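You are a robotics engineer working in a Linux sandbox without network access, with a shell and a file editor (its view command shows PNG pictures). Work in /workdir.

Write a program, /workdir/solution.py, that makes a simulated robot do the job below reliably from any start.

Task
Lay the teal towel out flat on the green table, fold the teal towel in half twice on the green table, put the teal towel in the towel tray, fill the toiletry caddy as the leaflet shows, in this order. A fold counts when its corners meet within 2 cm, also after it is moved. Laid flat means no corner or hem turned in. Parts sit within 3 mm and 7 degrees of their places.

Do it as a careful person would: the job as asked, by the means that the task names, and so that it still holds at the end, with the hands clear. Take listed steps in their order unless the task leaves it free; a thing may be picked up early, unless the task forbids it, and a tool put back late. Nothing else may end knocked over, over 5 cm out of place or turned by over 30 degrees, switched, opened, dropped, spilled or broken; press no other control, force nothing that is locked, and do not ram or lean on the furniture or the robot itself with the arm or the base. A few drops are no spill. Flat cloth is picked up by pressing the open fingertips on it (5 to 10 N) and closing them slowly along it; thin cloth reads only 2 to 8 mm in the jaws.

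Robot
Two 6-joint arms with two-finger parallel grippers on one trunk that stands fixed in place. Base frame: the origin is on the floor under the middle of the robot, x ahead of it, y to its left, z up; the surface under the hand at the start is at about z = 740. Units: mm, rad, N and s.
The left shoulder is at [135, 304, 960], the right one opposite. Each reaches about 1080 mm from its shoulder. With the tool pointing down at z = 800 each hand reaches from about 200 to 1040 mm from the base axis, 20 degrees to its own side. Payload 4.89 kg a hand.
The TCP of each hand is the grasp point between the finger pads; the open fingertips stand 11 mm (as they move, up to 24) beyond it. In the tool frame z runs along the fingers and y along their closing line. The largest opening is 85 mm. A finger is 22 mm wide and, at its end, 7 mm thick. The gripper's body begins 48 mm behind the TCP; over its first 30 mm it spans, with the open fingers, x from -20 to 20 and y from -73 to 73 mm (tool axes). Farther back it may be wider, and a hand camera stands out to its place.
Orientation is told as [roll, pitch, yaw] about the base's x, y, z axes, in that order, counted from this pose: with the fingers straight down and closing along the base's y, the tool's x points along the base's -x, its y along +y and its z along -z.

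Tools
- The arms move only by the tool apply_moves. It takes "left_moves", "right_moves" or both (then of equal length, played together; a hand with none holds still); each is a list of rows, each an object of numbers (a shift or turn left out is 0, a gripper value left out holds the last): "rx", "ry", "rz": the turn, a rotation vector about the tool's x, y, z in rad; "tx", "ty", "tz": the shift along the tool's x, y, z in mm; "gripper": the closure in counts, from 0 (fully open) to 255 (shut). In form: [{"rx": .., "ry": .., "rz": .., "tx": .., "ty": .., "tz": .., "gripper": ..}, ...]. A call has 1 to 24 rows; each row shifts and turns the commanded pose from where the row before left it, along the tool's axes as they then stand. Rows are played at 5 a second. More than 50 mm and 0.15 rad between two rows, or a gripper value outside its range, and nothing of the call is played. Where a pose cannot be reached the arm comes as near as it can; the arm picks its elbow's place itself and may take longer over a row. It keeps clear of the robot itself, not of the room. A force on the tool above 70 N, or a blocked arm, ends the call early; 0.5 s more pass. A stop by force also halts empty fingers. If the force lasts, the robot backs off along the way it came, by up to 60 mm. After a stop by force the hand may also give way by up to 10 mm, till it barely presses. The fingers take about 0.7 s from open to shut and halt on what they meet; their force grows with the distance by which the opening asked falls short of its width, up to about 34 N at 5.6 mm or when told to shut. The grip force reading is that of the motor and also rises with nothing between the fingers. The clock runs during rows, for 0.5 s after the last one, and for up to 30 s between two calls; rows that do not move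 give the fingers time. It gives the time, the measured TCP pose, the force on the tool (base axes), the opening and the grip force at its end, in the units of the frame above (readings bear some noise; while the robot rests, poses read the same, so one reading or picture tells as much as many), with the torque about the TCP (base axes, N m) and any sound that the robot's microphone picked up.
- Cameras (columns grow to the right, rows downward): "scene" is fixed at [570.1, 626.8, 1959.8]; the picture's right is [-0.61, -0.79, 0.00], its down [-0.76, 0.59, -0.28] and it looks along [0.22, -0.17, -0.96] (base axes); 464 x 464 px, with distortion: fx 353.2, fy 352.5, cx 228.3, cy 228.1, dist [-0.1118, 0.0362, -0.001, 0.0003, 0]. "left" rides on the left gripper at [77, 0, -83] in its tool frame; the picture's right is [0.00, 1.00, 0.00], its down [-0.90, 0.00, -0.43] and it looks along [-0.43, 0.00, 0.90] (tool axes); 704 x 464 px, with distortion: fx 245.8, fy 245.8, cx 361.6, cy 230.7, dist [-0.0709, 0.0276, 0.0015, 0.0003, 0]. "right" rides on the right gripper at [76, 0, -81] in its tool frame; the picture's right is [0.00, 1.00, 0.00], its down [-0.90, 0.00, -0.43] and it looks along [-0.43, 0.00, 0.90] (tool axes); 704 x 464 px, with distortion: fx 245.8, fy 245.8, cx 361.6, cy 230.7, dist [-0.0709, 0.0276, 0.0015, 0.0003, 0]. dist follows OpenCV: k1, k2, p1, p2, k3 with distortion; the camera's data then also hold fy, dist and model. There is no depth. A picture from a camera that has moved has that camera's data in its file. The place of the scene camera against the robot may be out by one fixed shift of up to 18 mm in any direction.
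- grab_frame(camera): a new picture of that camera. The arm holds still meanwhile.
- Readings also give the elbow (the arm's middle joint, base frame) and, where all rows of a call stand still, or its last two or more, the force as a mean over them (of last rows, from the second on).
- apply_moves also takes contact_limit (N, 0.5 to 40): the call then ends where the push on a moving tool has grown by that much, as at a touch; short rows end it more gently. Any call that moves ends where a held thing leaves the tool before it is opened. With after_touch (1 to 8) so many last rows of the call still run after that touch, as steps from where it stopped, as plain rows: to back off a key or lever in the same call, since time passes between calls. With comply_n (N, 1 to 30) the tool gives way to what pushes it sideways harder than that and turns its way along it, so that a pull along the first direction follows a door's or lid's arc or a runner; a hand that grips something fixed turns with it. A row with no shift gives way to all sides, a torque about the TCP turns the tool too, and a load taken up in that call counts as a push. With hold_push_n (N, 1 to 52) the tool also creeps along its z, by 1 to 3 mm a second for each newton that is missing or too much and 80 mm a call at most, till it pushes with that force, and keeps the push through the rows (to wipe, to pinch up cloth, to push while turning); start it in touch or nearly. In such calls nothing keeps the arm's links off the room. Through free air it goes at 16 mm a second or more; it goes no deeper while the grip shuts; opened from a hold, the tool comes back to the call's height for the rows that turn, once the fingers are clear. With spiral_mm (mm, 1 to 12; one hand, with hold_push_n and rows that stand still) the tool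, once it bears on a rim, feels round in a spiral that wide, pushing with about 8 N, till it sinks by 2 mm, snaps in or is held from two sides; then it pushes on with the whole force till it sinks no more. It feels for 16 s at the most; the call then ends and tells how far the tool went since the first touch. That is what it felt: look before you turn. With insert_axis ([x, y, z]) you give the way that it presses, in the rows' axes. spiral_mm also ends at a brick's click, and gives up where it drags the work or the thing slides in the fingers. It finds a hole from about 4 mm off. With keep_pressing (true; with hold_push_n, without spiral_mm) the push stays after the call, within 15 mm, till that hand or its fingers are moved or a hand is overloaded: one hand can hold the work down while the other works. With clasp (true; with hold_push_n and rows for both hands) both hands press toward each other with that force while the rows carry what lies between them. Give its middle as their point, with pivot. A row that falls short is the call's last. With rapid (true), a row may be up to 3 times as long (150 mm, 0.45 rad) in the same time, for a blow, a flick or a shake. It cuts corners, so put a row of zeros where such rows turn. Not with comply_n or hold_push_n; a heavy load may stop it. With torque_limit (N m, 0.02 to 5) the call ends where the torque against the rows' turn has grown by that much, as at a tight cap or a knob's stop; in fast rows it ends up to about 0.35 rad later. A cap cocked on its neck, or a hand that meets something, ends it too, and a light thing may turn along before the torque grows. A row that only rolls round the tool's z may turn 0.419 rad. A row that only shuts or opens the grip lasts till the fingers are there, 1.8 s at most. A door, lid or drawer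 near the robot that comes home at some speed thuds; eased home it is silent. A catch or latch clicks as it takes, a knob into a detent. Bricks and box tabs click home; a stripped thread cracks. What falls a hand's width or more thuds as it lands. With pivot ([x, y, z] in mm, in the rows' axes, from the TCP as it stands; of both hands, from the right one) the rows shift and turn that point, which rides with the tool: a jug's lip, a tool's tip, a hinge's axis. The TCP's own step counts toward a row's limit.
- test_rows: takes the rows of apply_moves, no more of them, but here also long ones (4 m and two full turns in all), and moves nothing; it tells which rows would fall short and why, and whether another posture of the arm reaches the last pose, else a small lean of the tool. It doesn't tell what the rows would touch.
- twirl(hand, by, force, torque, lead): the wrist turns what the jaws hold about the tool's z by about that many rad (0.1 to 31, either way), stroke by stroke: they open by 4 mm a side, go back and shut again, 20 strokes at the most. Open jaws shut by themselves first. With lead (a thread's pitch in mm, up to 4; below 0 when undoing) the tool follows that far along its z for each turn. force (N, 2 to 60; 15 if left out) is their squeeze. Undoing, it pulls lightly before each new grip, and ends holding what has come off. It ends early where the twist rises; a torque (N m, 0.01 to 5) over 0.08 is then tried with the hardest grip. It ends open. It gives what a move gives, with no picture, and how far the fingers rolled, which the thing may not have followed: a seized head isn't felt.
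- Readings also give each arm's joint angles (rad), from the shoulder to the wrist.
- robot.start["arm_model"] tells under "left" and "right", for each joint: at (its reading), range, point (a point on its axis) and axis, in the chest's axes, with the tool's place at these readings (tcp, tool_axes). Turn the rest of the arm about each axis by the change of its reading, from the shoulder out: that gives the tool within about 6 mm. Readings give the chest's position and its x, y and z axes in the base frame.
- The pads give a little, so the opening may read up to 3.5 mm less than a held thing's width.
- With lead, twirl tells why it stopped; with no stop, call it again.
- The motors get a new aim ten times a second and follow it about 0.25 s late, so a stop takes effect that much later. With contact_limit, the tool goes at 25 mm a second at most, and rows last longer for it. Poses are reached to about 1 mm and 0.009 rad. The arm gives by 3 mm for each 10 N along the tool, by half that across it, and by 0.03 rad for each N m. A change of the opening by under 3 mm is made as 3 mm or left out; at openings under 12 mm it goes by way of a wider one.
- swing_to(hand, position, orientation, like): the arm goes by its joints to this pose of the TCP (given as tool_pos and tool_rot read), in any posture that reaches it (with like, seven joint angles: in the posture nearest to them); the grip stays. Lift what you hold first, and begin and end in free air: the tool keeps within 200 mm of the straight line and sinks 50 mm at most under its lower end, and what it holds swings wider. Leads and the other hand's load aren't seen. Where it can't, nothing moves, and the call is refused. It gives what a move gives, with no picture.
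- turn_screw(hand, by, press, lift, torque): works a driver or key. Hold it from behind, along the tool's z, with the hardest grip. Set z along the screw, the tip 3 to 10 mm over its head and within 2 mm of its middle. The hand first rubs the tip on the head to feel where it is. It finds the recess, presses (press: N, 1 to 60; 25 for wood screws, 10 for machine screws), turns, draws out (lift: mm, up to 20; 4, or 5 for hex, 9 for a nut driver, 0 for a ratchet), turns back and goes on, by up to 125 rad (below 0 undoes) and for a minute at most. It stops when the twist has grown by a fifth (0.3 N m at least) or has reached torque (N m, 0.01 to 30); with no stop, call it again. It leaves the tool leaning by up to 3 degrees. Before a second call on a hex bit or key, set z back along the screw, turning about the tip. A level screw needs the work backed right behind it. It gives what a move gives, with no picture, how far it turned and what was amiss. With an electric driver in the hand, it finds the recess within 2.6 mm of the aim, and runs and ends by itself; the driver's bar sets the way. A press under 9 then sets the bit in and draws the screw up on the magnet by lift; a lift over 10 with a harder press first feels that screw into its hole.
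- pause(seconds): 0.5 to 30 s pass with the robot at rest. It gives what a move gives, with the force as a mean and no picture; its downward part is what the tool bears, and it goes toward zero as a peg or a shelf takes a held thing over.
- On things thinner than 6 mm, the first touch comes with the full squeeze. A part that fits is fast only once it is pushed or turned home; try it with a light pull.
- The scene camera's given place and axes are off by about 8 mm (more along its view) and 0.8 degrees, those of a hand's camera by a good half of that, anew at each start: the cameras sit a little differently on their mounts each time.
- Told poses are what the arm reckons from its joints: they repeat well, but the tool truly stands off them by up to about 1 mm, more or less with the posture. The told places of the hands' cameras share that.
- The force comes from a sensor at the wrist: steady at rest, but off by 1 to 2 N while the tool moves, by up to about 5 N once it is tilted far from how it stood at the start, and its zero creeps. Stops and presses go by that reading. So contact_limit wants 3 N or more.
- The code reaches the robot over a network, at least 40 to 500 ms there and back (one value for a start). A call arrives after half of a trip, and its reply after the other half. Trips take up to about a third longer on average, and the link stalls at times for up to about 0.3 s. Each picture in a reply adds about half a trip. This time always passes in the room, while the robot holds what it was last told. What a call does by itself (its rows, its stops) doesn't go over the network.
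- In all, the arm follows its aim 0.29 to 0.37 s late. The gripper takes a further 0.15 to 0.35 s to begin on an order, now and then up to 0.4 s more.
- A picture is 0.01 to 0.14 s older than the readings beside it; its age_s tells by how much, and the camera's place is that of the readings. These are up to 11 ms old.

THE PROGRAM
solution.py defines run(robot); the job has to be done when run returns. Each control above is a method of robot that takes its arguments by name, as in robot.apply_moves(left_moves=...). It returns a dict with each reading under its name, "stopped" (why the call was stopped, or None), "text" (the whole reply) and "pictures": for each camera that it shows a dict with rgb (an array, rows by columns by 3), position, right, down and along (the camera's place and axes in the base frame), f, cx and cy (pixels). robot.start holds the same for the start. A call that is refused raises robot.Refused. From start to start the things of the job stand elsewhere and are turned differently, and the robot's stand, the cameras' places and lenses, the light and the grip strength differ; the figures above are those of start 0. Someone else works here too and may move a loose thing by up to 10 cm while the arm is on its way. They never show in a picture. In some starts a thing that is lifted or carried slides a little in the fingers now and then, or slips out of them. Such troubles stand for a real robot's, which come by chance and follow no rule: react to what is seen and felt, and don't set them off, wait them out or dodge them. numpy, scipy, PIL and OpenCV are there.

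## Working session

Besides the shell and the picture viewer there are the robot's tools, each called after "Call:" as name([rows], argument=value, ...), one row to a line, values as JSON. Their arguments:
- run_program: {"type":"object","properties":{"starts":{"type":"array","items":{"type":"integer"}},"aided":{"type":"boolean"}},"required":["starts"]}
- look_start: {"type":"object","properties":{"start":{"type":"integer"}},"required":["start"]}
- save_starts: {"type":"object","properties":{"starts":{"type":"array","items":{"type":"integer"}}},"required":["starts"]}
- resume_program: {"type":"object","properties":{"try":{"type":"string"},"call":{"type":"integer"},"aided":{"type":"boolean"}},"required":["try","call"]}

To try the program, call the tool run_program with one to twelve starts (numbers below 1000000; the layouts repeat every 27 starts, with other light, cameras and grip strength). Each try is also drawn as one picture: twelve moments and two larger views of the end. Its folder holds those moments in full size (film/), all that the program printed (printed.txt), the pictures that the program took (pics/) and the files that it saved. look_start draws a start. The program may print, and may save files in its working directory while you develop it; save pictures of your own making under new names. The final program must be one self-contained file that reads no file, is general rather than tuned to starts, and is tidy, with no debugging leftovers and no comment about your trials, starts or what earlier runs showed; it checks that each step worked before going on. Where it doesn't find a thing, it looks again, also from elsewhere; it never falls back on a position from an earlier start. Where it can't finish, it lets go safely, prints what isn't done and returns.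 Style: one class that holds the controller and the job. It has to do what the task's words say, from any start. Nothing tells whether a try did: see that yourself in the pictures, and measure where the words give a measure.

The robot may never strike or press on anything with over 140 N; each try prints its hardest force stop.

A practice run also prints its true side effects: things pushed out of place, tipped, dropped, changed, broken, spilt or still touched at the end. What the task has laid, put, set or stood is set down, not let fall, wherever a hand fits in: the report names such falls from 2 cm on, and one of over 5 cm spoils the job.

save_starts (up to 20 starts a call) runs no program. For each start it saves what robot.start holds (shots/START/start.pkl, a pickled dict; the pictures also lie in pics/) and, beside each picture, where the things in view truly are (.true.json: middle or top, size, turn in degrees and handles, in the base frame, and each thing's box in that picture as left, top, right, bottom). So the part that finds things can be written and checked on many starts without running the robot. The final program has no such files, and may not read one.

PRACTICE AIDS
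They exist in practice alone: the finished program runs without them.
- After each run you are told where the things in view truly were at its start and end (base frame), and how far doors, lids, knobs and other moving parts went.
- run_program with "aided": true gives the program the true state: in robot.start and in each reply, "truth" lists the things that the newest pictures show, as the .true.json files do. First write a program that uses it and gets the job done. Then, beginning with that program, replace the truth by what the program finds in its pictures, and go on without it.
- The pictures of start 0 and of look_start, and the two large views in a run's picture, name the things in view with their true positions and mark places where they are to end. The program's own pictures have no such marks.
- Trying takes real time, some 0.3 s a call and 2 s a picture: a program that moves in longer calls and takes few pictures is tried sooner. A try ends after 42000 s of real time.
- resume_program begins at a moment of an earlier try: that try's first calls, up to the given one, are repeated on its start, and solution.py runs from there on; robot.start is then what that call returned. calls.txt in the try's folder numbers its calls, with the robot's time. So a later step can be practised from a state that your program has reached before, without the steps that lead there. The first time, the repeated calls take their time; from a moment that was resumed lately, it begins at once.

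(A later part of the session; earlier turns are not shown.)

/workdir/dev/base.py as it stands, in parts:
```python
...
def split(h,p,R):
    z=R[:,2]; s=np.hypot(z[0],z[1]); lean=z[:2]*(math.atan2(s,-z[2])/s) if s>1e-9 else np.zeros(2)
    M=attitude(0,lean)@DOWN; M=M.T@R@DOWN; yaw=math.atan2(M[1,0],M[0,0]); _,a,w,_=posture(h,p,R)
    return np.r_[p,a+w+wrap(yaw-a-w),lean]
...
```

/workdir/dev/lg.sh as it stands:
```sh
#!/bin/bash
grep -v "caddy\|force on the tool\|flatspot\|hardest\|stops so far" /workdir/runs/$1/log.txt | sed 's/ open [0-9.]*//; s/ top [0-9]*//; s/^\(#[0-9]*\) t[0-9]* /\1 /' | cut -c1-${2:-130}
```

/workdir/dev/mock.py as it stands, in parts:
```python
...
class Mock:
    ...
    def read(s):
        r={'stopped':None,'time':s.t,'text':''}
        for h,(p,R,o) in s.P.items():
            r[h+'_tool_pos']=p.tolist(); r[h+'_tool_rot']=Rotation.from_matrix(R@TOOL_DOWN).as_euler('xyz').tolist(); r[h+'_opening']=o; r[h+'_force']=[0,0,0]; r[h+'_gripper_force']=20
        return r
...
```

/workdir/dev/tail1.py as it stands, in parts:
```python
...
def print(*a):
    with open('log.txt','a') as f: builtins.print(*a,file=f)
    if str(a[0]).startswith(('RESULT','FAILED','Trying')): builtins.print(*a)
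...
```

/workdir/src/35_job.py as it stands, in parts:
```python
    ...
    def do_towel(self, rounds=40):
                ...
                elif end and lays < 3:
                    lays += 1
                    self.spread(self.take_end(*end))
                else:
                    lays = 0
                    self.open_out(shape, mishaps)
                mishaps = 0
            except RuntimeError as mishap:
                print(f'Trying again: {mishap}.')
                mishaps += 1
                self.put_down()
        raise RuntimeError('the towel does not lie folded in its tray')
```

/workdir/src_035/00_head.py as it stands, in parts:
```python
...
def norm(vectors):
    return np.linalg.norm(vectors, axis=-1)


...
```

```bash
cd /workdir; cat > dev/f1.py <<'E'
import re,sys,glob,numpy as np
np.set_printoptions(precision=1,suppress=True,linewidth=200)
def pts(s): return [np.array(list(map(float,m.split(',')))) for m in re.findall(r'\((-?\d+,-?\d+,-?\d+)\)',s)]
rows=[]
for r in sys.argv[1:]:
  for d in sorted(glob.glob(f'/workdir/runs/{r}_*')):
    L=open(d+'/log.txt').read().split('\n')
    for i,l in enumerate(L):
        if 'foldspot' not in l: continue
        blk=L[i:i+22]; g=lambda k:[x for x in blk if k in x]
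        if not g('RESULT fold1') or g('Trying') and blk.index(g('Trying')[0])<blk.index(g('RESULT fold1')[0]): continue
        pin=g(' pinch ')[0]; tips=pts(pin)[:2]; o=list(map(float,re.findall(r' o([\d.]+)',pin))); lean=list(map(float,re.findall(r' l([\d.]+)',pin)))
        pre=pts(g('NEAR')[0]); near=lambda P,p:min(P,key=lambda q:np.linalg.norm(q-p))
        c=[x for x in blk[:blk.index(g('letgo')[0])] if ' carry ' in x]; cc=lambda x:(pts(re.sub(r'OFF\S+','',x.split('|')[0])),pts(x.split('|')[1]))
        (t1,q1),(t2,q2)=cc(c[0]),cc(c[-1]); fin=pts(g('letgo')[0]); res=eval(g('RESULT fold1')[0].split('top-bottom')[1])
        row=[]
        for h in (0,1):
            j=min(range(4),key=lambda j:np.linalg.norm(q1[j]-t1[h]))
            row+=[lean[h]*100,o[h],*(pre[j]-tips[h])[:2],(q1[j]-t1[h])[0],*(q2[j]-t2[h]),*(fin[j]-t2[h])[:2],*res[h]]
        rows.append(row); print(d[-11:].replace('start','').strip('/'),' || '.join('l%2.0f o%.1f pre%4.0f%4.0f lift%4.0f end%4.0f%4.0f%3.0f fin%4.0f%4.0f res%3.0f%4.0f'%tuple(row[k:k+12]) for k in (0,12)))
A=np.array(rows); print(A.mean(0)); print(A.std(0))
E
python3 dev/f1.py 032 035 | sort -k2,3
```

```text
[18.3  1.9  1.1  2.3  4.1  4.2  1.   5.3  3.8  4.   3.9  3.8  0.   1.3  1.3  1.7  2.6  2.6  0.8  4.4  3.6  3.6  3.8  4.1]
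[ 16.    6.  -16.   -9.5  -8.1  -8.1   0.9  -1.4  -9.7 -22.7   2.8   2.3   0.    5.3  15.9 -10.6  14.9  14.9  -0.8   0.5  13.  -24.8  -1.3   0.7]
032_12 l 0 o7.6 pre -15 -11 lift -12 end -11   0-11 fin -15 -23 res -6   8 || l 0 o4.0 pre  16 -12 lift  16 end  15  -2 -3 fin   5 -29 res-12  -4
032_15 l 0 o6.2 pre -18 -13 lift -13 end -12   0 -5 fin -14 -24 res -0   3 || l 0 o5.9 pre  15 -11 lift  12 end  10   0  5 fin   8 -26 res -5  -1
032_16 l 0 o3.6 pre -15  -9 lift -10 end -10   0  4 fin -14 -19 res -0   6 || l 0 o7.1 pre  17 -11 lift  17 end  17  -1 -2 fin  14 -25 res  1   1
032_20 l 0 o2.7 pre -16  -8 lift -16 end -16   2  7 fin -13 -20 res -1   4 || l 0 o4.4 pre  17  -9 lift  18 end  16   0 -3 fin  10 -26 res -4  -1
035_1 l 0 o7.0 pre -14  -9 lift  -9 end  -9   1 -4 fin -14 -22 res  3   1 || l 0 o3.5 pre  15 -11 lift  15 end  14  -2  7 fin   6 -25 res -5   2
035_12 l 0 o4.8 pre -16 -11 lift  -8 end  -8   1 11 fin  -4 -24 res  6   1 || l 0 o6.0 pre  16 -10 lift  17 end  17  -2  0 fin  17 -23 res  6   4
035_15 l 0 o6.6 pre -17 -10 lift -12 end -12   1 -4 fin  -7 -27 res  4  -4 || l 0 o5.9 pre  15 -12 lift  11 end  11   0  4 fin  14 -25 res -1  -0
035_15 l 0 o7.4 pre -17 -12 lift  -9 end -10   0 -5 fin -14 -27 res  1  -5 || l 0 o6.2 pre  18 -10 lift  17 end  17  -1 -2 fin  13 -30 res -2  -6
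035_16 l 0 o8.0 pre -15 -11 lift  -5 end  -5   1  2 fin  -8 -25 res  5  -2 || l 0 o6.4 pre  15 -11 lift  16 end  15  -2 -3 fin  13 -28 res -1  -3
035_20 l 0 o2.7 pre -15 -10 lift -13 end -13   1  4 fin  -7 -17 res  4   1 || l 0 o6.5 pre  14  -7 lift  14 end  14  -1 -4 fin  17 -22 res  5   2
032_9 l 2 o8.1 pre -16  -8 lift -11 end -12   2  8 fin -11 -19 res -1   8 || l 0 o6.4 pre  15 -12 lift  16 end  15   0 -1 fin  11 -26 res -4   1
035_12 l 2 o7.2 pre -16 -13 lift -11 end -10   1 -6 fin -10 -17 res  3   7 || l 0 o2.4 pre  16 -10 lift  15 end  14   0 -3 fin  12 -14 res -1  16
032_12 l 4 o8.4 pre -14 -12 lift  -7 end  -6   0 -3 fin  -8 -27 res  3   4 || l 0 o5.6 pre  18 -10 lift  17 end  17  -2 -1 fin  16 -27 res -3  -0
032_18 l26 o6.8 pre -16  -8 lift  -6 end  -6   1 -4 fin  -8 -28 res -1  -1 || l 0 o5.9 pre  16  -9 lift  15 end  15  -2 -4 fin  11 -25 res -7  -0
032_13 l26 o8.8 pre -17  -7 lift  -4 end  -5   2 -1 fin -12 -18 res  6   6 || l 0 o6.7 pre  17 -12 lift  17 end  18   0  3 fin  18 -24 res  2  -1
035_18 l30 o2.4 pre -16  -9 lift   4 end   5  -1 -1 fin  -2 -16 res 11   7 || l 0 o6.5 pre  16 -10 lift  13 end  14   0  3 fin  14 -24 res  2   2
035_0 l31 o7.1 pre -15 -12 lift  -6 end  -7   1 -4 fin -15 -30 res  0  -0 || l 0 o4.4 pre  17 -13 lift  10 end  10   0 13 fin  12 -25 res  1  -1
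035_13 l35 o7.2 pre -16  -3 lift  -2 end  -2  -1  3 fin  -6 -19 res 12   2 || l 0 o4.0 pre  14 -10 lift  10 end  12   0 -2 fin  15 -23 res  1   1
032_7 l35 o7.3 pre -18  -8 lift  -7 end  -9   2 -9 fin  -7 -25 res  4   1 || l 0 o2.5 pre  14  -7 lift  10 end  10   0  9 fin  15 -16 res  0   7
035_26 l39 o4.7 pre -16 -12 lift  -6 end  -7   1 -5 fin -11 -25 res  3  -1 || l 0 o6.0 pre  19  -9 lift  19 end  17  -1  0 fin  11 -28 res -1  -1
032_22 l41 o5.3 pre -15  -7 lift  -7 end  -6   1 -5 fin  -5 -21 res  0   6 || l 0 o5.3 pre  15 -13 lift  15 end  18  -1 -3 fin  20 -24 res -1  -1
035_22 l43 o3.6 pre -16  -8 lift  -8 end  -7   2 -2 fin  -5 -27 res  7  -3 || l 0 o6.5 pre  15 -13 lift  17 end  18  -1 -2 fin  16 -28 res  2  -1
035_22 l53 o5.3 pre -18  -8 lift  -9 end  -9   3 -2 fin -13 -21 res  1   3 || l 0 o4.1 pre  16 -12 lift  16 end  18  -1  0 fin  11 -28 res -3  -1
```

```bash
cd /workdir; python3 - <<'E'
import re,glob,numpy as np
def pts(s): return [np.array(list(map(float,m.split(',')))) for m in re.findall(r'\((-?\d+,-?\d+,-?\d+)\)',s)]
for d in sorted(glob.glob('runs/03[125]_*')):
    L=open(d+'/log.txt').read().split('\n')
    for i,l in enumerate(L):
        m=re.search(r'tauten (\d+) -> (\d+)',l)
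        if m and int(m[2])<300:
            q=sorted(pts(l),key=lambda p:-p[2])[:2]; q.sort(key=lambda p:p[0])
            n=next(x for x in L[i+1:] if 'carry' in x); t=pts(re.sub(r'OFF\S+','',n.split('|')[0])); Q=pts(n.split('|')[1])
            c=[min(Q,key=lambda p:np.linalg.norm(p-x)) for x in t]
            print(d[5:],m[1],m[2],'corners apart %.0f'%np.linalg.norm(q[0]-q[1]),'| later span %.0f'%np.linalg.norm(t[0]-t[1]),'corners %.0f'%np.linalg.norm(c[0]-c[1]),c[0]-t[0],c[1]-t[1])
E
echo; dev/lg.sh 035_start16 150 | sed -n '/SEE/,/RESULT flat/p' | head -42
```

```text
035_start0 226 268 corners apart 283 | later span 264 corners 268 [ -7. -12.  16.] [-4.  0.  2.]
035_start0 227 266 corners apart 267 | later span 260 corners 266 [  5. -20. -11.] [10.  0.  5.]
035_start1 227 256 corners apart 287 | later span 250 corners 272 [ -3. -16.  16.] [18. -1. -2.]
035_start1 225 257 corners apart 273 | later span 252 corners 264 [  2. -12.  -2.] [14.  1.  6.]
035_start12 177 215 corners apart 187 | later span 212 corners 179 [ 46. -19.   1.] [12.  0. -2.]
035_start12 228 263 corners apart 293 | later span 260 corners 279 [ -2. -14.  16.] [16. -2. -5.]
035_start12 226 271 corners apart 296 | later span 267 corners 287 [ -2. -14.   8.] [18. -2. -1.]
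035_start13 226 250 corners apart 272 | later span 245 corners 262 [ -4. -14.   1.] [13.  0. -4.]
035_start13 240 256 corners apart 270 | later span 247 corners 267 [-9.  0. -6.] [11. -1.  4.]
035_start15 175 221 corners apart 248 | later span 215 corners 236 [ -1. -21.   0.] [19. -1. -1.]
035_start15 226 254 corners apart 273 | later span 255 corners 271 [  3. -12.  -2.] [19. -1. -1.]
035_start15 226 255 corners apart 266 | later span 255 corners 262 [  3. -13.  -3.] [ 9.  8. -9.]
035_start16 226 260 corners apart 273 | later span 260 corners 266 [  3. -15.  -1.] [ 9. -3. -9.]
035_start18 225 257 corners apart 274 | later span 252 corners 267 [ -1. -12.  -3.] [14. -1. -3.]
035_start18 242 265 corners apart 285 | later span 259 corners 271 [-3.  2. 14.] [ 9.  0. -3.]
035_start20 182 213 corners apart 185 | later span 212 corners 179 [ 47. -10.   3.] [14. -1. -6.]
035_start20 226 255 corners apart 278 | later span 252 corners 269 [ -1. -14.  13.] [15. -1. -6.]
035_start22 226 263 corners apart 292 | later span 258 corners 282 [ -6. -10.   8.] [19. -4. -2.]
035_start22 226 273 corners apart 303 | later span 268 corners 302 [-15.   3.  -3.] [18. -5. -2.]
035_start26 239 280 corners apart 297 | later span 274 corners 294 [-10.   0.  -4.] [10.  1. 12.]

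#42 SEE (89,301,3) (-46,243,2) (-108,279,9) (129,130,6)
      area 0.257 box (209,212) room 49 (-34,168)f19 (-89,154)f19 (-110,284)f26 (-29,285)f27 (82,303)f20 (102,269)f71 (103,283)f28 (132,130)f4 (41,100)
#46 pinch l(117,140,3) o6.4 | x54 l0.00
#50  carry l(-185,81,588) | (-183,150,342) (-203,61,88) (-165,37,203) (-185,80,586)
#52  carry l(219,172,168) | (127,262,3) (-180,87,3) (12,182,3) (220,171,165)
#55 tail (-182,88) f5 in 32 d 467
#60 pinch r(-160,97,4) o6.9 | x170 l0.00
#63  carry r(-237,126,380) l(176,-26,380) | (-6,-68,216) (-255,124,375) (-139,30,151) (178,-26,378)
#64  tauten 440 -> 498 (53,-67,217) (-255,124,375) (-101,35,171) (232,-46,378)
#65  carry r(-153,358,55) l(305,192,54) | (99,78,3) (-170,352,50) (-76,117,3) (307,193,53)
#67  letgo (96,81,3) (-170,352,50) (-79,118,3) (290,211,9)
#71 NEAR (-98,125) (96,81,3) (-170,352,50) (-79,118,3) (290,211,9)
      found [-79.  118.8] f4
#75 pinch l(-73,138,4) o4.3 | x-72 l0.00
#76  carry l(94,140,455) r(-133,138,460) | (-167,215,86) (-132,122,460) (107,138,448) (107,164,63)
#77  carry r(-134,-85,425) l(91,-86,426) | (-164,17,56) (-138,-101,426) (103,-89,417) (108,-33,34)
#78  tauten 226 -> 260 (-204,0,54) (-174,-101,426) (99,-88,418) (77,-46,28)
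#79  carry r(-167,214,104) l(93,215,105) | (-226,-6,-108) (-164,199,103) (102,212,96) (70,-12,-141)
#80   drape {'lead': -26.7, 'roll': 1.6, 'width': 254.4}
#81  carry r(-165,387,13) l(91,414,13) | (-188,38,4) (-159,373,11) (102,414,7) (110,43,3)
#83  letgo (-188,38,4) (-190,448,3) (98,455,9) (110,44,3)
#88 SEE (-188,38,4) (-190,448,3) (98,455,9) (110,44,3)
      area 1.003 box (300,420) room 22 (-190,38)f7 (-190,450)f5 (96,459)f3 (111,44)f4
RESULT flat t227
#108 SEE (-142,26,12) (-147,28,5) (149,31,3) (148,28,9)
      area 0.510 box (210,304) room 27 (-147,27)f4 (-158,231)f8 (146,236)f5 (149,28)f5
#108 fold1 v2 True box(210,304) t277 (-142,26,12) (-147,28,5) (149,31,3) (148,28,9)
RESULT fold1 v2 True box(210,304) t277 top-bottom [[5.0, -2.0], [-1.0, -3.0]]
#108  preslide (-142,26,12) (-147,28,5) (149,31,3) (148,28,9)
#114  slid (-132,-23,8) (-136,-21,2) (163,-14,-3) (162,-19,4)
#118 NEAR (-146,179) (-132,-23,8) (-136,-21,2) (163,-14,-3) (162,-19,4)
      found [-136.3  183.2] f4
#125 pinch r(-122,151,4) o11.2 | x-86 l0.22
#125  side inset 0 l(-114,-4,6) o5.6 (-131,-23,12) (-135,-21,9) (161,-12,1) (159,-15,8)
#126  carry r(-93,151,64) OFF(0,-1,-6) l(-92,-1,70) | (-108,-19,79) (-112,-18,76) (161,-12,1) (159,-15,8)
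#127  carry r(-152,-45,310) l(-3,-45,290) | (3,-68,304) (1,-68,300) (30,-79,45) (31,-48,45)
#129  carry r(-151,159,110) l(1,149,104) | (3,127,119) (2,125,116) (45,54,15) (45,65,4)
#130 NEAR (20,48) (3,127,119) (2,125,116) (45,54,15) (45,65,4)
      found [46.8 55.7] f6
#130   lower [46.8 55.7  0.3]
#131  carry r(-118,101,53) l(34,91,53) | (42,71,67) (42,69,64) (42,37,15) (44,48,4)
#132 NEAR (47,56) (42,71,67) (42,69,64) (42,37,15) (44,48,4)
```

```bash
cd /workdir; sed -n '/def open_out/,/def take_tail/p' src_029/30_towel.py; for d in runs/029_*; do echo "== ${d#runs/}"; grep -E " tail |Trying|RESULT flat" $d/log.txt | sed 's/open.*//; s/Trying again: //; s/ t[0-9]* / /' | cut -c1-110 | head -7; done
```

```text
    def open_out(self, shape, depth):
        """Get hold of a diagonal, from it of a long edge, from that of a short edge, and lay the towel out.

        The lowest point of a hanging towel is a corner. Below two corners that are held apart, the other two
        hang free; laid on the table they can be pinched up cleanly.
        """
        self.pinch({'left': outward('left', self.world(self.first_grip(shape, depth)))})
        u = self.lane_edge()
        hang = np.array([u + 135.0, 200])
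        hang[0] -= self.strain('right', hang, 1040)
        self.carry(*({'left': outward('left', self.world(*station))} for station in (
            (self.tip('left')[:2], 110), ((shape.line.mean(0) + hang) / 2, 380), (hang, 520), (hang, 640))), step=30)
        end = np.array([u + 25, 360, -.45])
        width = self.take_diagonal(hang, end)
        self.lay_flaps(end, width, ((250, 290), (200, 230), (70, 115), (0, 65)))
        self.let_go(['right'])
        self.move({'right': outward('right', self.world(end[:2] + (-30, -240), 150), .45)}, opening=85, rest=2)
        corner, _ = self.corner_near([self.look('right')], end[:2] + (14, -235), 80)
        self.pinch({'right': outward('right', self.world(corner.point + 28 * corner.inward))})
        width = norm(self.tip('left') - self.tip('right')) - 10
        end = np.array([u + 42, 300, 0])
        self.carry(self.apart(end, width, 165, 130), self.apart(end, width, 240, 380), step=25, rest=6)
        self.lay_flaps(end, width, ((240, 295), (190, 245), (80, 165), (0, 125)))
        self.let_go(['left'])
        self.take_flap(end[:2] + (-20, -200))

    def apart(self, end, width, back, height):
        """Both hands a width apart, some way back from a spot that the right hand is to end at."""
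        return {hand: outward(hand, self.world(placed(end, (offset, -back)), height), lean)
                for hand, offset, lean in (('right', 0, .8), ('left', width, 0))}

    def lay_flaps(self, end, width, path):
        self.carry(*(self.apart(end, width, *station) for station in path), step=25)

    def take_diagonal(self, hang, end):
        """Take the lowest corner by turns till the hands hold opposite ones; gives the distance between them."""
        for holder, taker, side in (('left', 'right', 190), ('right', 'left', -190)) * 2:
            self.take_tail(taker, self.tip(holder)[:2])
            width = norm(self.tip('left') - self.tip('right')) - 8
            self.carry(self.apart(end, width, 250, 380), step=25, rest=6)
            if width > 425:
                return width
            self.carry({taker: outward(taker, self.world(hang, 640)),
                        holder: outward(holder, self.world(hang + (side, 0), 610))}, step=25)
            self.set_fingers([holder], 60)
            self.move({holder: outward(holder, self.world(hang + (1.3 * side, -100), 560), .8)})
        raise RuntimeError('no two opposite corners were caught')

    def take_tail(self, hand, hang):
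== 029_start1
#53 tail right (-4,274,291) o2.7 | (-35,281,263) (-3,207,511) (-63,259,595) (-4,140,369) 
#63 tail left (-15,287,256) o5.1 | (-71,208,613) (-9,104,379) (-25,305,244) (-40,235,421) 
#73 tail right (-13,243,202) o2.3 | (33,272,174) (-1,158,439) (-38,198,620) (7,177,291) 
#105 tail right (-19,228,219) o3.5 | (9,230,191) (-86,179,435) (-75,172,631) (38,183,269) 
#121 tail left (-12,260,261) o2.3 | (-44,229,629) (-69,183,296) (-16,269,242) (-67,92,516) 
#131 tail right (-27,206,184) o3.5 | (-58,215,174) (-78,199,383) (-29,190,626) (54,268,313) 
#162 tail right (-22,175,200) o2.7 | (-14,163,375) (-26,172,168) (-79,249,283) (-37,195,627) 
== 029_start12
== 029_start13
#43 tail right (-108,188,176) o2.9 | (-47,179,391) (-113,183,144) (-170,245,260) (-124,203,637) 
#79 tail right (-182,189,261) o2.4 | (-124,247,590) (-110,197,253) (-172,181,223) (-149,204,459) 
#89 tail left (-175,163,232) o3.5 | (-171,164,201) (-213,232,386) (-185,215,607) (-200,281,349) 
#99 tail right (-113,240,259) o3.2 | (-142,180,622) (-169,215,295) (-119,241,226) (-144,156,491) 
#109 tail left (-139,215,308) o3.2 | (-137,257,231) (-221,220,410) (-191,202,609) (-116,151,358) 
#143 tail right (-148,158,274) o4.0 | (-129,154,554) (-30,197,386) (-145,153,238) (-113,250,330) 
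#153 tail left (-151,276,259) o2.9 | (-149,269,240) (-219,155,416) (-183,207,602) (-205,239,366) 
== 029_start15
#42 tail right (-64,215,156) o2.7 | (17,181,398) (-62,214,139) (-111,241,247) (-68,200,638) 
RESULT flat t242
#180 tail right (-78,231,154) o2.3 | (-67,200,631) (-111,183,245) (-114,237,145) (-102,138,407) 
== 029_start16
#42 tail right (-56,219,164) o3.2 | (16,156,399) (-54,214,141) (-96,246,248) (-52,202,639) 
RESULT flat t239
== 029_start2
#42 tail right (-59,210,163) o3.2 | (22,192,397) (-73,213,140) (-112,221,242) (-61,199,639) 
#90 tail right (-133,193,166) o4.1 | (-60,202,635) (-88,236,242) (-138,194,131) (-71,126,373) 
#136 tail right (-62,266,289) o4.3 | (15,218,376) (-57,276,242) (-11,158,358) (-31,164,573) 
#146 tail left (-38,156,261) o4.1 | (-23,233,318) (-77,228,598) (-60,185,482) (-25,124,251) 
#156 tail right (-111,243,232) o4.1 | (-38,265,423) (-108,245,198) (-51,224,311) (-75,172,653) 
#166 tail left (-27,128,246) o3.2 | (1,206,313) (-70,202,606) (-51,188,456) (-28,127,225) 
#195 tail right (-1,174,193) o2.4 | (-64,258,383) (39,176,174) (-52,166,275) (-57,226,629) 
== 029_start20
== 029_start22
#43 tail right (-102,189,158) o2.9 | (-26,177,393) (-108,193,141) (-167,228,257) (-109,202,635) 
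#91 tail right (-189,236,371) o0.0 | (-88,226,646) (-43,192,429) (-127,119,417) (-174,257,411) 
#116 tail right (-106,268,222) o4.3 | (-153,211,288) (-98,184,622) (-34,142,408) (-104,264,202) 
#126 tail left (-96,215,233) o2.4 | (-163,240,450) (-84,176,222) (-159,258,308) (-161,204,618) 
#136 tail right (-77,291,223) o2.9 | (-93,125,340) (-127,176,669) (-70,252,421) (-79,292,211) 
#146 tail left (-167,220,307) o4.3 | (-177,232,464) (-144,250,220) (-154,156,302) (-165,206,628) 
#174 tail right (-163,210,225) o4.8 | (-100,205,600) (-99,258,319) (-182,217,209) (-97,136,375) 
== 029_start26
== 029_start5
== 029_start9
```

```bash
cd /workdir; grep -h "^Trying" runs/035*/log.txt | sort | uniq -c | sort -rn; for d in runs/035_*; do echo -n "${d#runs/035_start}: "; awk '/ tail \(/{printf "t"} /tauten/{printf ($6>330?"D":"s")} /flatspot/{} /drape/{printf "~"} /RESULT flat/{printf " FLAT "} /RESULT fold1/{printf "1"} /RESULT fold2/{printf "2"} /RESULT fetch/{printf "F"} /Trying.*lowest/{printf "x ";next} /Trying.*diagonal/{printf "d ";next} /Trying.*not where/{printf "[where] ";next} /Trying.*not catch/{printf "[catch] ";next} /Trying.*held up/{printf "[held] ";next} /Trying.*slipped/{printf "[slip] ";next} /Trying.*room/{printf "[room] ";next}  /Trying.*other than/{printf "[other] ";next} /Trying/{printf "[?] "}' $d/log.txt; echo; done; grep -h -B2 "Trying.*held up" runs/035*/log.txt | grep "^    #" | cut -c1-150
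```

```text
     35 Trying again: the towel's lowest corner did not come to lie open.
     15 Trying again: the fingers did not catch the towel.
      8 Trying again: the fingers caught only one layer.
      7 Trying again: an arm was held up.
      6 Trying again: a corner of the towel is not where it should be.
      5 Trying again: no diagonal of the towel was found.
      3 Trying again: the towel slipped from the fingers.
      3 Trying again: the hands do not hold a diagonal of the towel.
      1 Trying again: the fingers met something other than the towel.
0: tttDs~ FLAT [catch]  FLAT ~1[?] 122[catch] x [held] x FtttDs~
1: t[catch] tx tt[held] tDs~ FLAT ~1[?] 1[?] 1[?] 1x F[catch] ttDs~
12: tDs~tDs~ FLAT ~122[slip] x ttDs~ FLAT ~1[?] 1[?] 1[?] 1t[catch] Ft[other] x 
13: tDs~[held] tDs~ FLAT [catch]  FLAT ~122[catch] ttx x x F
15: tD[where] ttDs~tDs~~ FLAT ~122[catch] x tDs~ FLAT ~122
16: tDs~ FLAT ~122x ttDd tx t[catch] Fx x t[slip] [catch] FtDd tx 
18: tDs~ FLAT ~122t[catch] x tx tx Ft[catch] x ttD[where] tttd FtttD[where] tDs~
20: tDs~tDs~ FLAT ~122
22: tttd x tx tttd Fx ttDs~ FLAT ~1[held] 11ttDs~ FLAT ~1[?] 1[held] 11ttx 
26: tD[where] ttDs~ FLAT ~122
7: tD[where] tttd [catch] tx Ftx ttx tx x Ftt[slip] ttx x tx FttD[held] 
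9: x [catch] ttD[where] [held] Fx x ttDd [catch] Ftttd x 
    #285 stopped in row 13 (left hand): the held thing left the tool; the comma | stopped in row 13 (left hand): the held thing left the tool; the com
    #160 stopped in row 5 (left hand): the held thing left the tool; the comman | stopped in row 5 (left hand): the held thing left the tool; the comm
    #95 stopped in row 4 (right hand): the held thing left the tool; the comma | stopped in row 4 (right hand): the held thing left the tool; the comm
    #394 stopped in row 11 (right hand): the arm was blocked (forearm on someth | stopped in row 11 (right hand): the arm was blocked (forearm on some
    #538 stopped in row 9 (right hand): the arm was blocked (forearm on somethi | stopped in row 9 (right hand): the arm was blocked (forearm on somet
    #708 stopped in row 7 (right hand): the held thing left the tool; the comma | stopped in row 7 (right hand): the held thing left the tool; the com
    #150 stopped in row 5 (left hand): the held thing left the tool; the comman | stopped in row 5 (left hand): the held thing left the tool; the comm
```

```bash
cd /workdir; for d in runs/035_*; do grep -B1 "Trying.*not catch" $d/log.txt | grep pinch | sed "s/^/${d#runs/035_start} /; s/ t[0-9]* pinch//"; done | paste - - ; for d in runs/035_*; do grep -B4 "Trying.*not where" $d/log.txt | grep -E "NEAR|tauten" | sed "s/^/${d#runs/035_start} /; s/open.*//"; done; sed -n 1,14p dev/tails.py | cut -c1-220
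```

```text
0 #133 r(-192,104,6) o0.0 l(75,94,4) o5.3 | x-18 l0.28 x-2 l0.00	0 #234 l(-159,73,10) o0.0 | x124 l0.00
1 #63 l(-60,153,3) o0.0 | x148 l0.00	1 #368 l(78,289,6) o0.0 | x68 l0.00
12 #416 l(7,200,3) o0.0 | x-33 l0.00	13 #157 r(-193,58,7) o0.0 l(74,58,4) o6.1 | x-19 l0.31 x0 l0.00
13 #233 l(-147,66,11) o0.0 | x-50 l0.00	15 #270 l(-125,88,11) o0.0 | x120 l0.00
16 #294 l(-94,151,5) o0.4 | x144 l0.00	16 #417 l(5,157,6) o0.0 | x17 l0.00
18 #172 l(94,174,0) o0.0 | x-24 l0.00	18 #352 l(98,130,0) o0.0 | x0 l0.00
7 #146 l(-75,190,5) o0.0 | x-126 l0.00	9 #79 l(-154,193,4) o0.0 | x-45 l0.00
9 #287 l(67,448,15) o0.0 | x24 l0.50	
15 #63 t159  tauten 377 -> 430 (76,-16,176) (-204,118,358) (-167,139,299) (179,-26,378) 
15 #70 t174 NEAR (-86,125) (87,72,3) (-121,356,32) (-113,333,5) (226,243,9) 
18 #426 t1192  tauten 369 -> 441 (-277,150,352) (-67,42,380) (152,-31,379) (-175,70,273) 
18 #433 t1207 NEAR (-110,125) (-205,365,27) (-12,306,32) (225,233,17) (-139,235,15) 
18 #582 t1670  tauten 378 -> 427 (137,-29,378) (-182,83,309) (-275,147,345) (55,18,135) 
18 #589 t1684 NEAR (-110,125) (252,249,19) (-125,276,8) (-197,359,17) (66,49,3) 
26 #64 t159  tauten 385 -> 472 (62,3,185) (-297,137,301) (-173,92,260) (174,-39,379) 
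26 #71 t174 NEAR (-128,125) (85,97,3) (-240,329,3) (-144,256,3) (206,245,28) 
7 #65 t163  tauten 395 -> 454 (83,-3,168) (-269,157,286) (-185,105,302) (175,-34,379) 
7 #72 t177 NEAR (-107,125) (86,52,4) (-230,310,12) (-142,305,3) (223,218,3) 
9 #123 t342  tauten 385 -> 496 (203,-49,390) (-79,60,282) (-265,126,390) (58,24,179) 
9 #130 t358 NEAR (-116,125) (279,222,14) (-47,217,4) (-182,358,65) (76,80,3) 
import re,glob,sys,json,pickle,zlib,os,numpy as np,cv2
from PIL import Image
exec(''.join(open(f'/workdir/src/{n}.py').read() for n in('00_head','10_motion','20_see')))
tup=lambda l:np.array([[float(x) for x in m.split(',')] for m in re.findall(r'\((-?\d+,-?\d+,-?\d+)\)',l)])
def ortho(d,call,u0,u1,v0,v1,Q,text,px=300,z=5,after=True):
    pics=[os.path.basename(f)[:-4] for f in sorted(glob.glob(d+'/pics/*.png')) if not os.path.basename(f).startswith('000')]
    calls=[int(l.split()[0]) for l in open(d+'/calls.txt') if 'grab_frame' in l]
    p=pics[min(i for i,c in enumerate(calls) if c>=call) if after else max(i for i,c in enumerate(calls) if c<=call)]
    class R: start={}
    k=Housekeeper(R); k.__dict__.update(pickle.loads(zlib.decompress(open(d+'/state.bin','rb').read())))
    j=json.load(open(f'{d}/pics/{p}.json')); cam=p.split('_')[1]
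    view=remounted(dict(j,told=(np.array(j['position']),np.array([j['right'],j['down'],j['along']]))),k.mount[cam])
    pitch=(u1-u0)/px
    G=np.stack(np.meshgrid(np.arange(px)*pitch+u0,np.arange(v1,v0,-pitch)),-1)
```

```bash
cd /workdir; for d in runs/029_* runs/030_* runs/031_* runs/032_* runs/035_*; do awk -v d=${d#runs/} '/SEE/{s=1;f=""} /RESULT fetch/{f="F"} s&&/ pinch l\(/{split($4,a,/[,)]/); printf "%s z%s %s; ",f,a[3],$5} / pinch /{s=0}' $d/log.txt | sed "s/^/\n${d#runs/} /"; done | awk '{k=substr($1,1,3); $1=""; a[k]=a[k] $0} END{for(k in a) print k,a[k]}' | sort; sed -n '/def first_grip/,/^$/p;/def pinch/,/^$/p' src_029/30_towel.py
```

```text
 
029  z4 o0.0; z14 o7.4; z11 o7.0; z7 o6.2; z4 o6.6; z3 o6.7; z6 o8.0; z9 o3.2; z3 o6.4; z11 o4.8; z9 o6.4; z3 o6.2; z6 o5.9; z3 o6.4; z6 o0.0; z3 o5.6; z3 o2.8; z7 o4.3; z8 o6.0; z3 o6.0; z19 o8.4; z7 o6.5; z5 o6.5; z6 o6.0; z6 o7.2;
030  z3 o5.5; z6 o4.4; z3 o6.0; z4 o5.3; z3 o3.9; z4 o0.0; z5 o2.7; z5 o3.9; z6 o3.1; z6 o5.9; z3 o2.7; z3 o4.0; z29 o6.0; z3 o6.1; z9 o8.3; z6 o0.0; z4 o2.9; z7 o5.1; z3 o3.9; z3 o5.5; z11 o7.0; z3 o4.7; z8 o6.6; z3 o7.0; z3 o6.4; z3 o6.4; z3 o4.3; z3 o6.0; z3 o6.4; z7 o8.0; z3 o6.0; z3 o5.6; z6 o4.3; z6 o5.2; z6 o0.0; z9 o8.2; z6 o7.5; z3 o5.5; z3 o5.5; z4 o5.9; z12 o7.6; z8 o3.1; z6 o7.3; z4 o8.4; z11 o6.7; z4 o5.5; z6 o6.7; z5 o0.0; z7 o0.0; z8 o0.0; z15 o6.1;
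031  z3 o5.5; z4 o0.0; z4 o0.0; z6 o7.1; z10 o6.4; z9 o3.7; z8 o6.0; z15 o7.1; z4 o0.0; z3 o0.0; z5 o7.0; z9 o5.5; z6 o5.5; z5 o6.6; z3 o3.1; z4 o6.4; z6 o6.8; z4 o2.8; z7 o6.8; z9 o6.8; z14 o6.0; z6 o5.6; z16 o0.0; z3 o6.4; z4 o6.7; z9 o5.6; z8 o7.7; z10 o8.3; z8 o0.0; z3 o4.0; z10 o6.1; z3 o5.9; z9 o5.9; z4 o3.1; z6 o6.6; z4 o2.7; z4 o0.0; z4 o5.5; z7 o6.6; z3 o6.0; z6 o7.1; z6 o7.6; z6 o6.0; z11 o9.2; z12 o6.9; z10 o6.9; z9 o7.1; z3 o6.5; z4 o5.9; z6 o7.6; z3 o7.3; z11 o5.9; z9 o7.6; z7 o6.8; z6 o7.3; z4 o0.0; z3 o0.0; z6 o7.1; z6 o4.8; z4 o6.5; z11 o9.9; z17 o8.8; z13 o6.5; z4 o6.0; z4 o6.0; z9 o6.0; z7 o6.7; z7 o3.1; z7 o7.2; z6 o3.1; z9 o6.5; z3 o3.9; z11 o4.7; z4 o3.6; z9 o7.5; z6 o7.5; z10 o0.0; z12 o8.8; z4 o2.9; z3 o5.9; z8 o0.0; z3 o5.9; z6 o6.4; z9 o8.1; z6 o3.1; z13 o6.4; z10 o8.7; z3 o6.1; z6 o5.2; z7 o5.5; z8 o0.0; z8 o3.2; z6 o4.1; z10 o6.4; z4 o4.3;
032  z3 o5.3; z4 o3.9; z132 o34.7; z4 o5.5; z192 o35.6; z130 o35.2; z141 o34.7; z7 o8.1; z15 o5.5; z8 o2.3; z4 o0.0; z12 o8.6; z7 o0.0; z8 o7.4; z10 o7.4; z12 o9.4; z10 o5.9; z3 o6.0; z9 o6.4; z4 o6.4; z2 o6.7; z3 o5.9; z3 o6.4; z3 o6.5; z4 o6.1; z3 o6.1; z3 o5.5; z3 o5.2; z9 o4.4; z79 o35.6; z6 o6.5; z200 o35.6; z193 o35.6; z141 o34.8; z160 o34.8; z93 o35.1; z3 o5.9; z65 o34.7; z6 o6.7; z109 o35.3; z15 o7.6; z3 o4.1;
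035  z3 o5.3; z10 o0.0; z12 o7.6; z11 o6.9; z5 o4.4; F z6 o7.1; z13 o8.1; z15 o2.0; z18 o7.0; z6 o2.7; z4 o3.9; z8 o4.3; F z6 o8.6; z6 o0.0; z8 o6.2; z3 o6.4; z3 o6.0; z12 o5.2; z12 o8.8; z6 o7.6; z6 o2.8; F z15 o12.8; z14 o6.0; z7 o4.8; z3 o6.1; z4 o6.4; z11 o0.0; z12 o7.7; z9 o7.2; z8 o7.7; F z10 o13.6; z3 o5.5; z6 o3.9; z3 o2.7; z11 o0.0; z13 o6.2; z12 o6.2; z3 o6.4; z12 o7.1; z9 o6.0; z18 o7.6; z4 o8.4; F z10 o11.6; z3 o6.9; z4 o6.9; z7 o6.9; z6 o0.0; F z6 o8.4; z6 o8.4; z7 o6.9; z3 o6.5; z13 o8.1; z12 o8.1; z10 o8.4; z8 o5.9; F z12 o7.3; z4 o5.9; z9 o8.1; z10 o6.8; z6 o8.1; F z9 o6.5; z7 o6.5; z5 o5.9; z5 o4.8; z3 o6.5; z3 o5.5; z12 o7.7; z10 o8.4; z6 o5.5; F z5 o6.5; z3 o2.9; z6 o3.1; z8 o5.5; z20 o8.4; z3 o5.2; z7 o7.3; z3 o5.9; z4 o7.3; z5 o0.0; z4 o6.4; F z9 o8.1; z8 o5.6; z6 o7.3; z8 o4.8; z6 o7.6; F z14 o11.5; z7 o6.4; z8 o10.1; z13 o8.4; z11 o8.1; F z17 o7.6; z7 o5.9; z3 o5.2; z4 o0.0; z11 o7.2; z6 o1.7; F z10 o8.1; z10 o6.1; z6 o4.3; z11 o6.1; z15 o0.0; F z25 o9.9; z17 o6.4; z6 o8.1;
    def pinch(self, poses, opening=35, corner=None, layers=1):
        """Pinch up cloth at poses, given by hand, whose fingertips are on the table, if a corner is still there."""
        def lifted(height):
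            return {hand: (position + (height + 11 * norm(axes[:2, 2])) * UP, axes) for hand, (position, axes) in poses.items()}

    def first_grip(self, shape, depth):
        """Where to pinch up a crumpled towel: at its best corner, else far out on its rim."""
        centre, options = shape.line.mean(0), []
        for corner in shape.corners:
            lengthwise = corner.inward @ unit(self.heading - azimuth('left', self.world(corner.point)))
            options.append((corner.flaw, *corner.point + (depth + 14 * lengthwise ** 2) * corner.inward))
        options += [(100 - norm(point - centre) / 10, *point + 2 * depth * unit(bearing(centre - point))) for point in shape.line[::15]]
        for _, *point in sorted(options):
            if self.room(point) > 22 and point[1] > 20 and not self.strain('left', point, 1060):
                return point
        return centre
```

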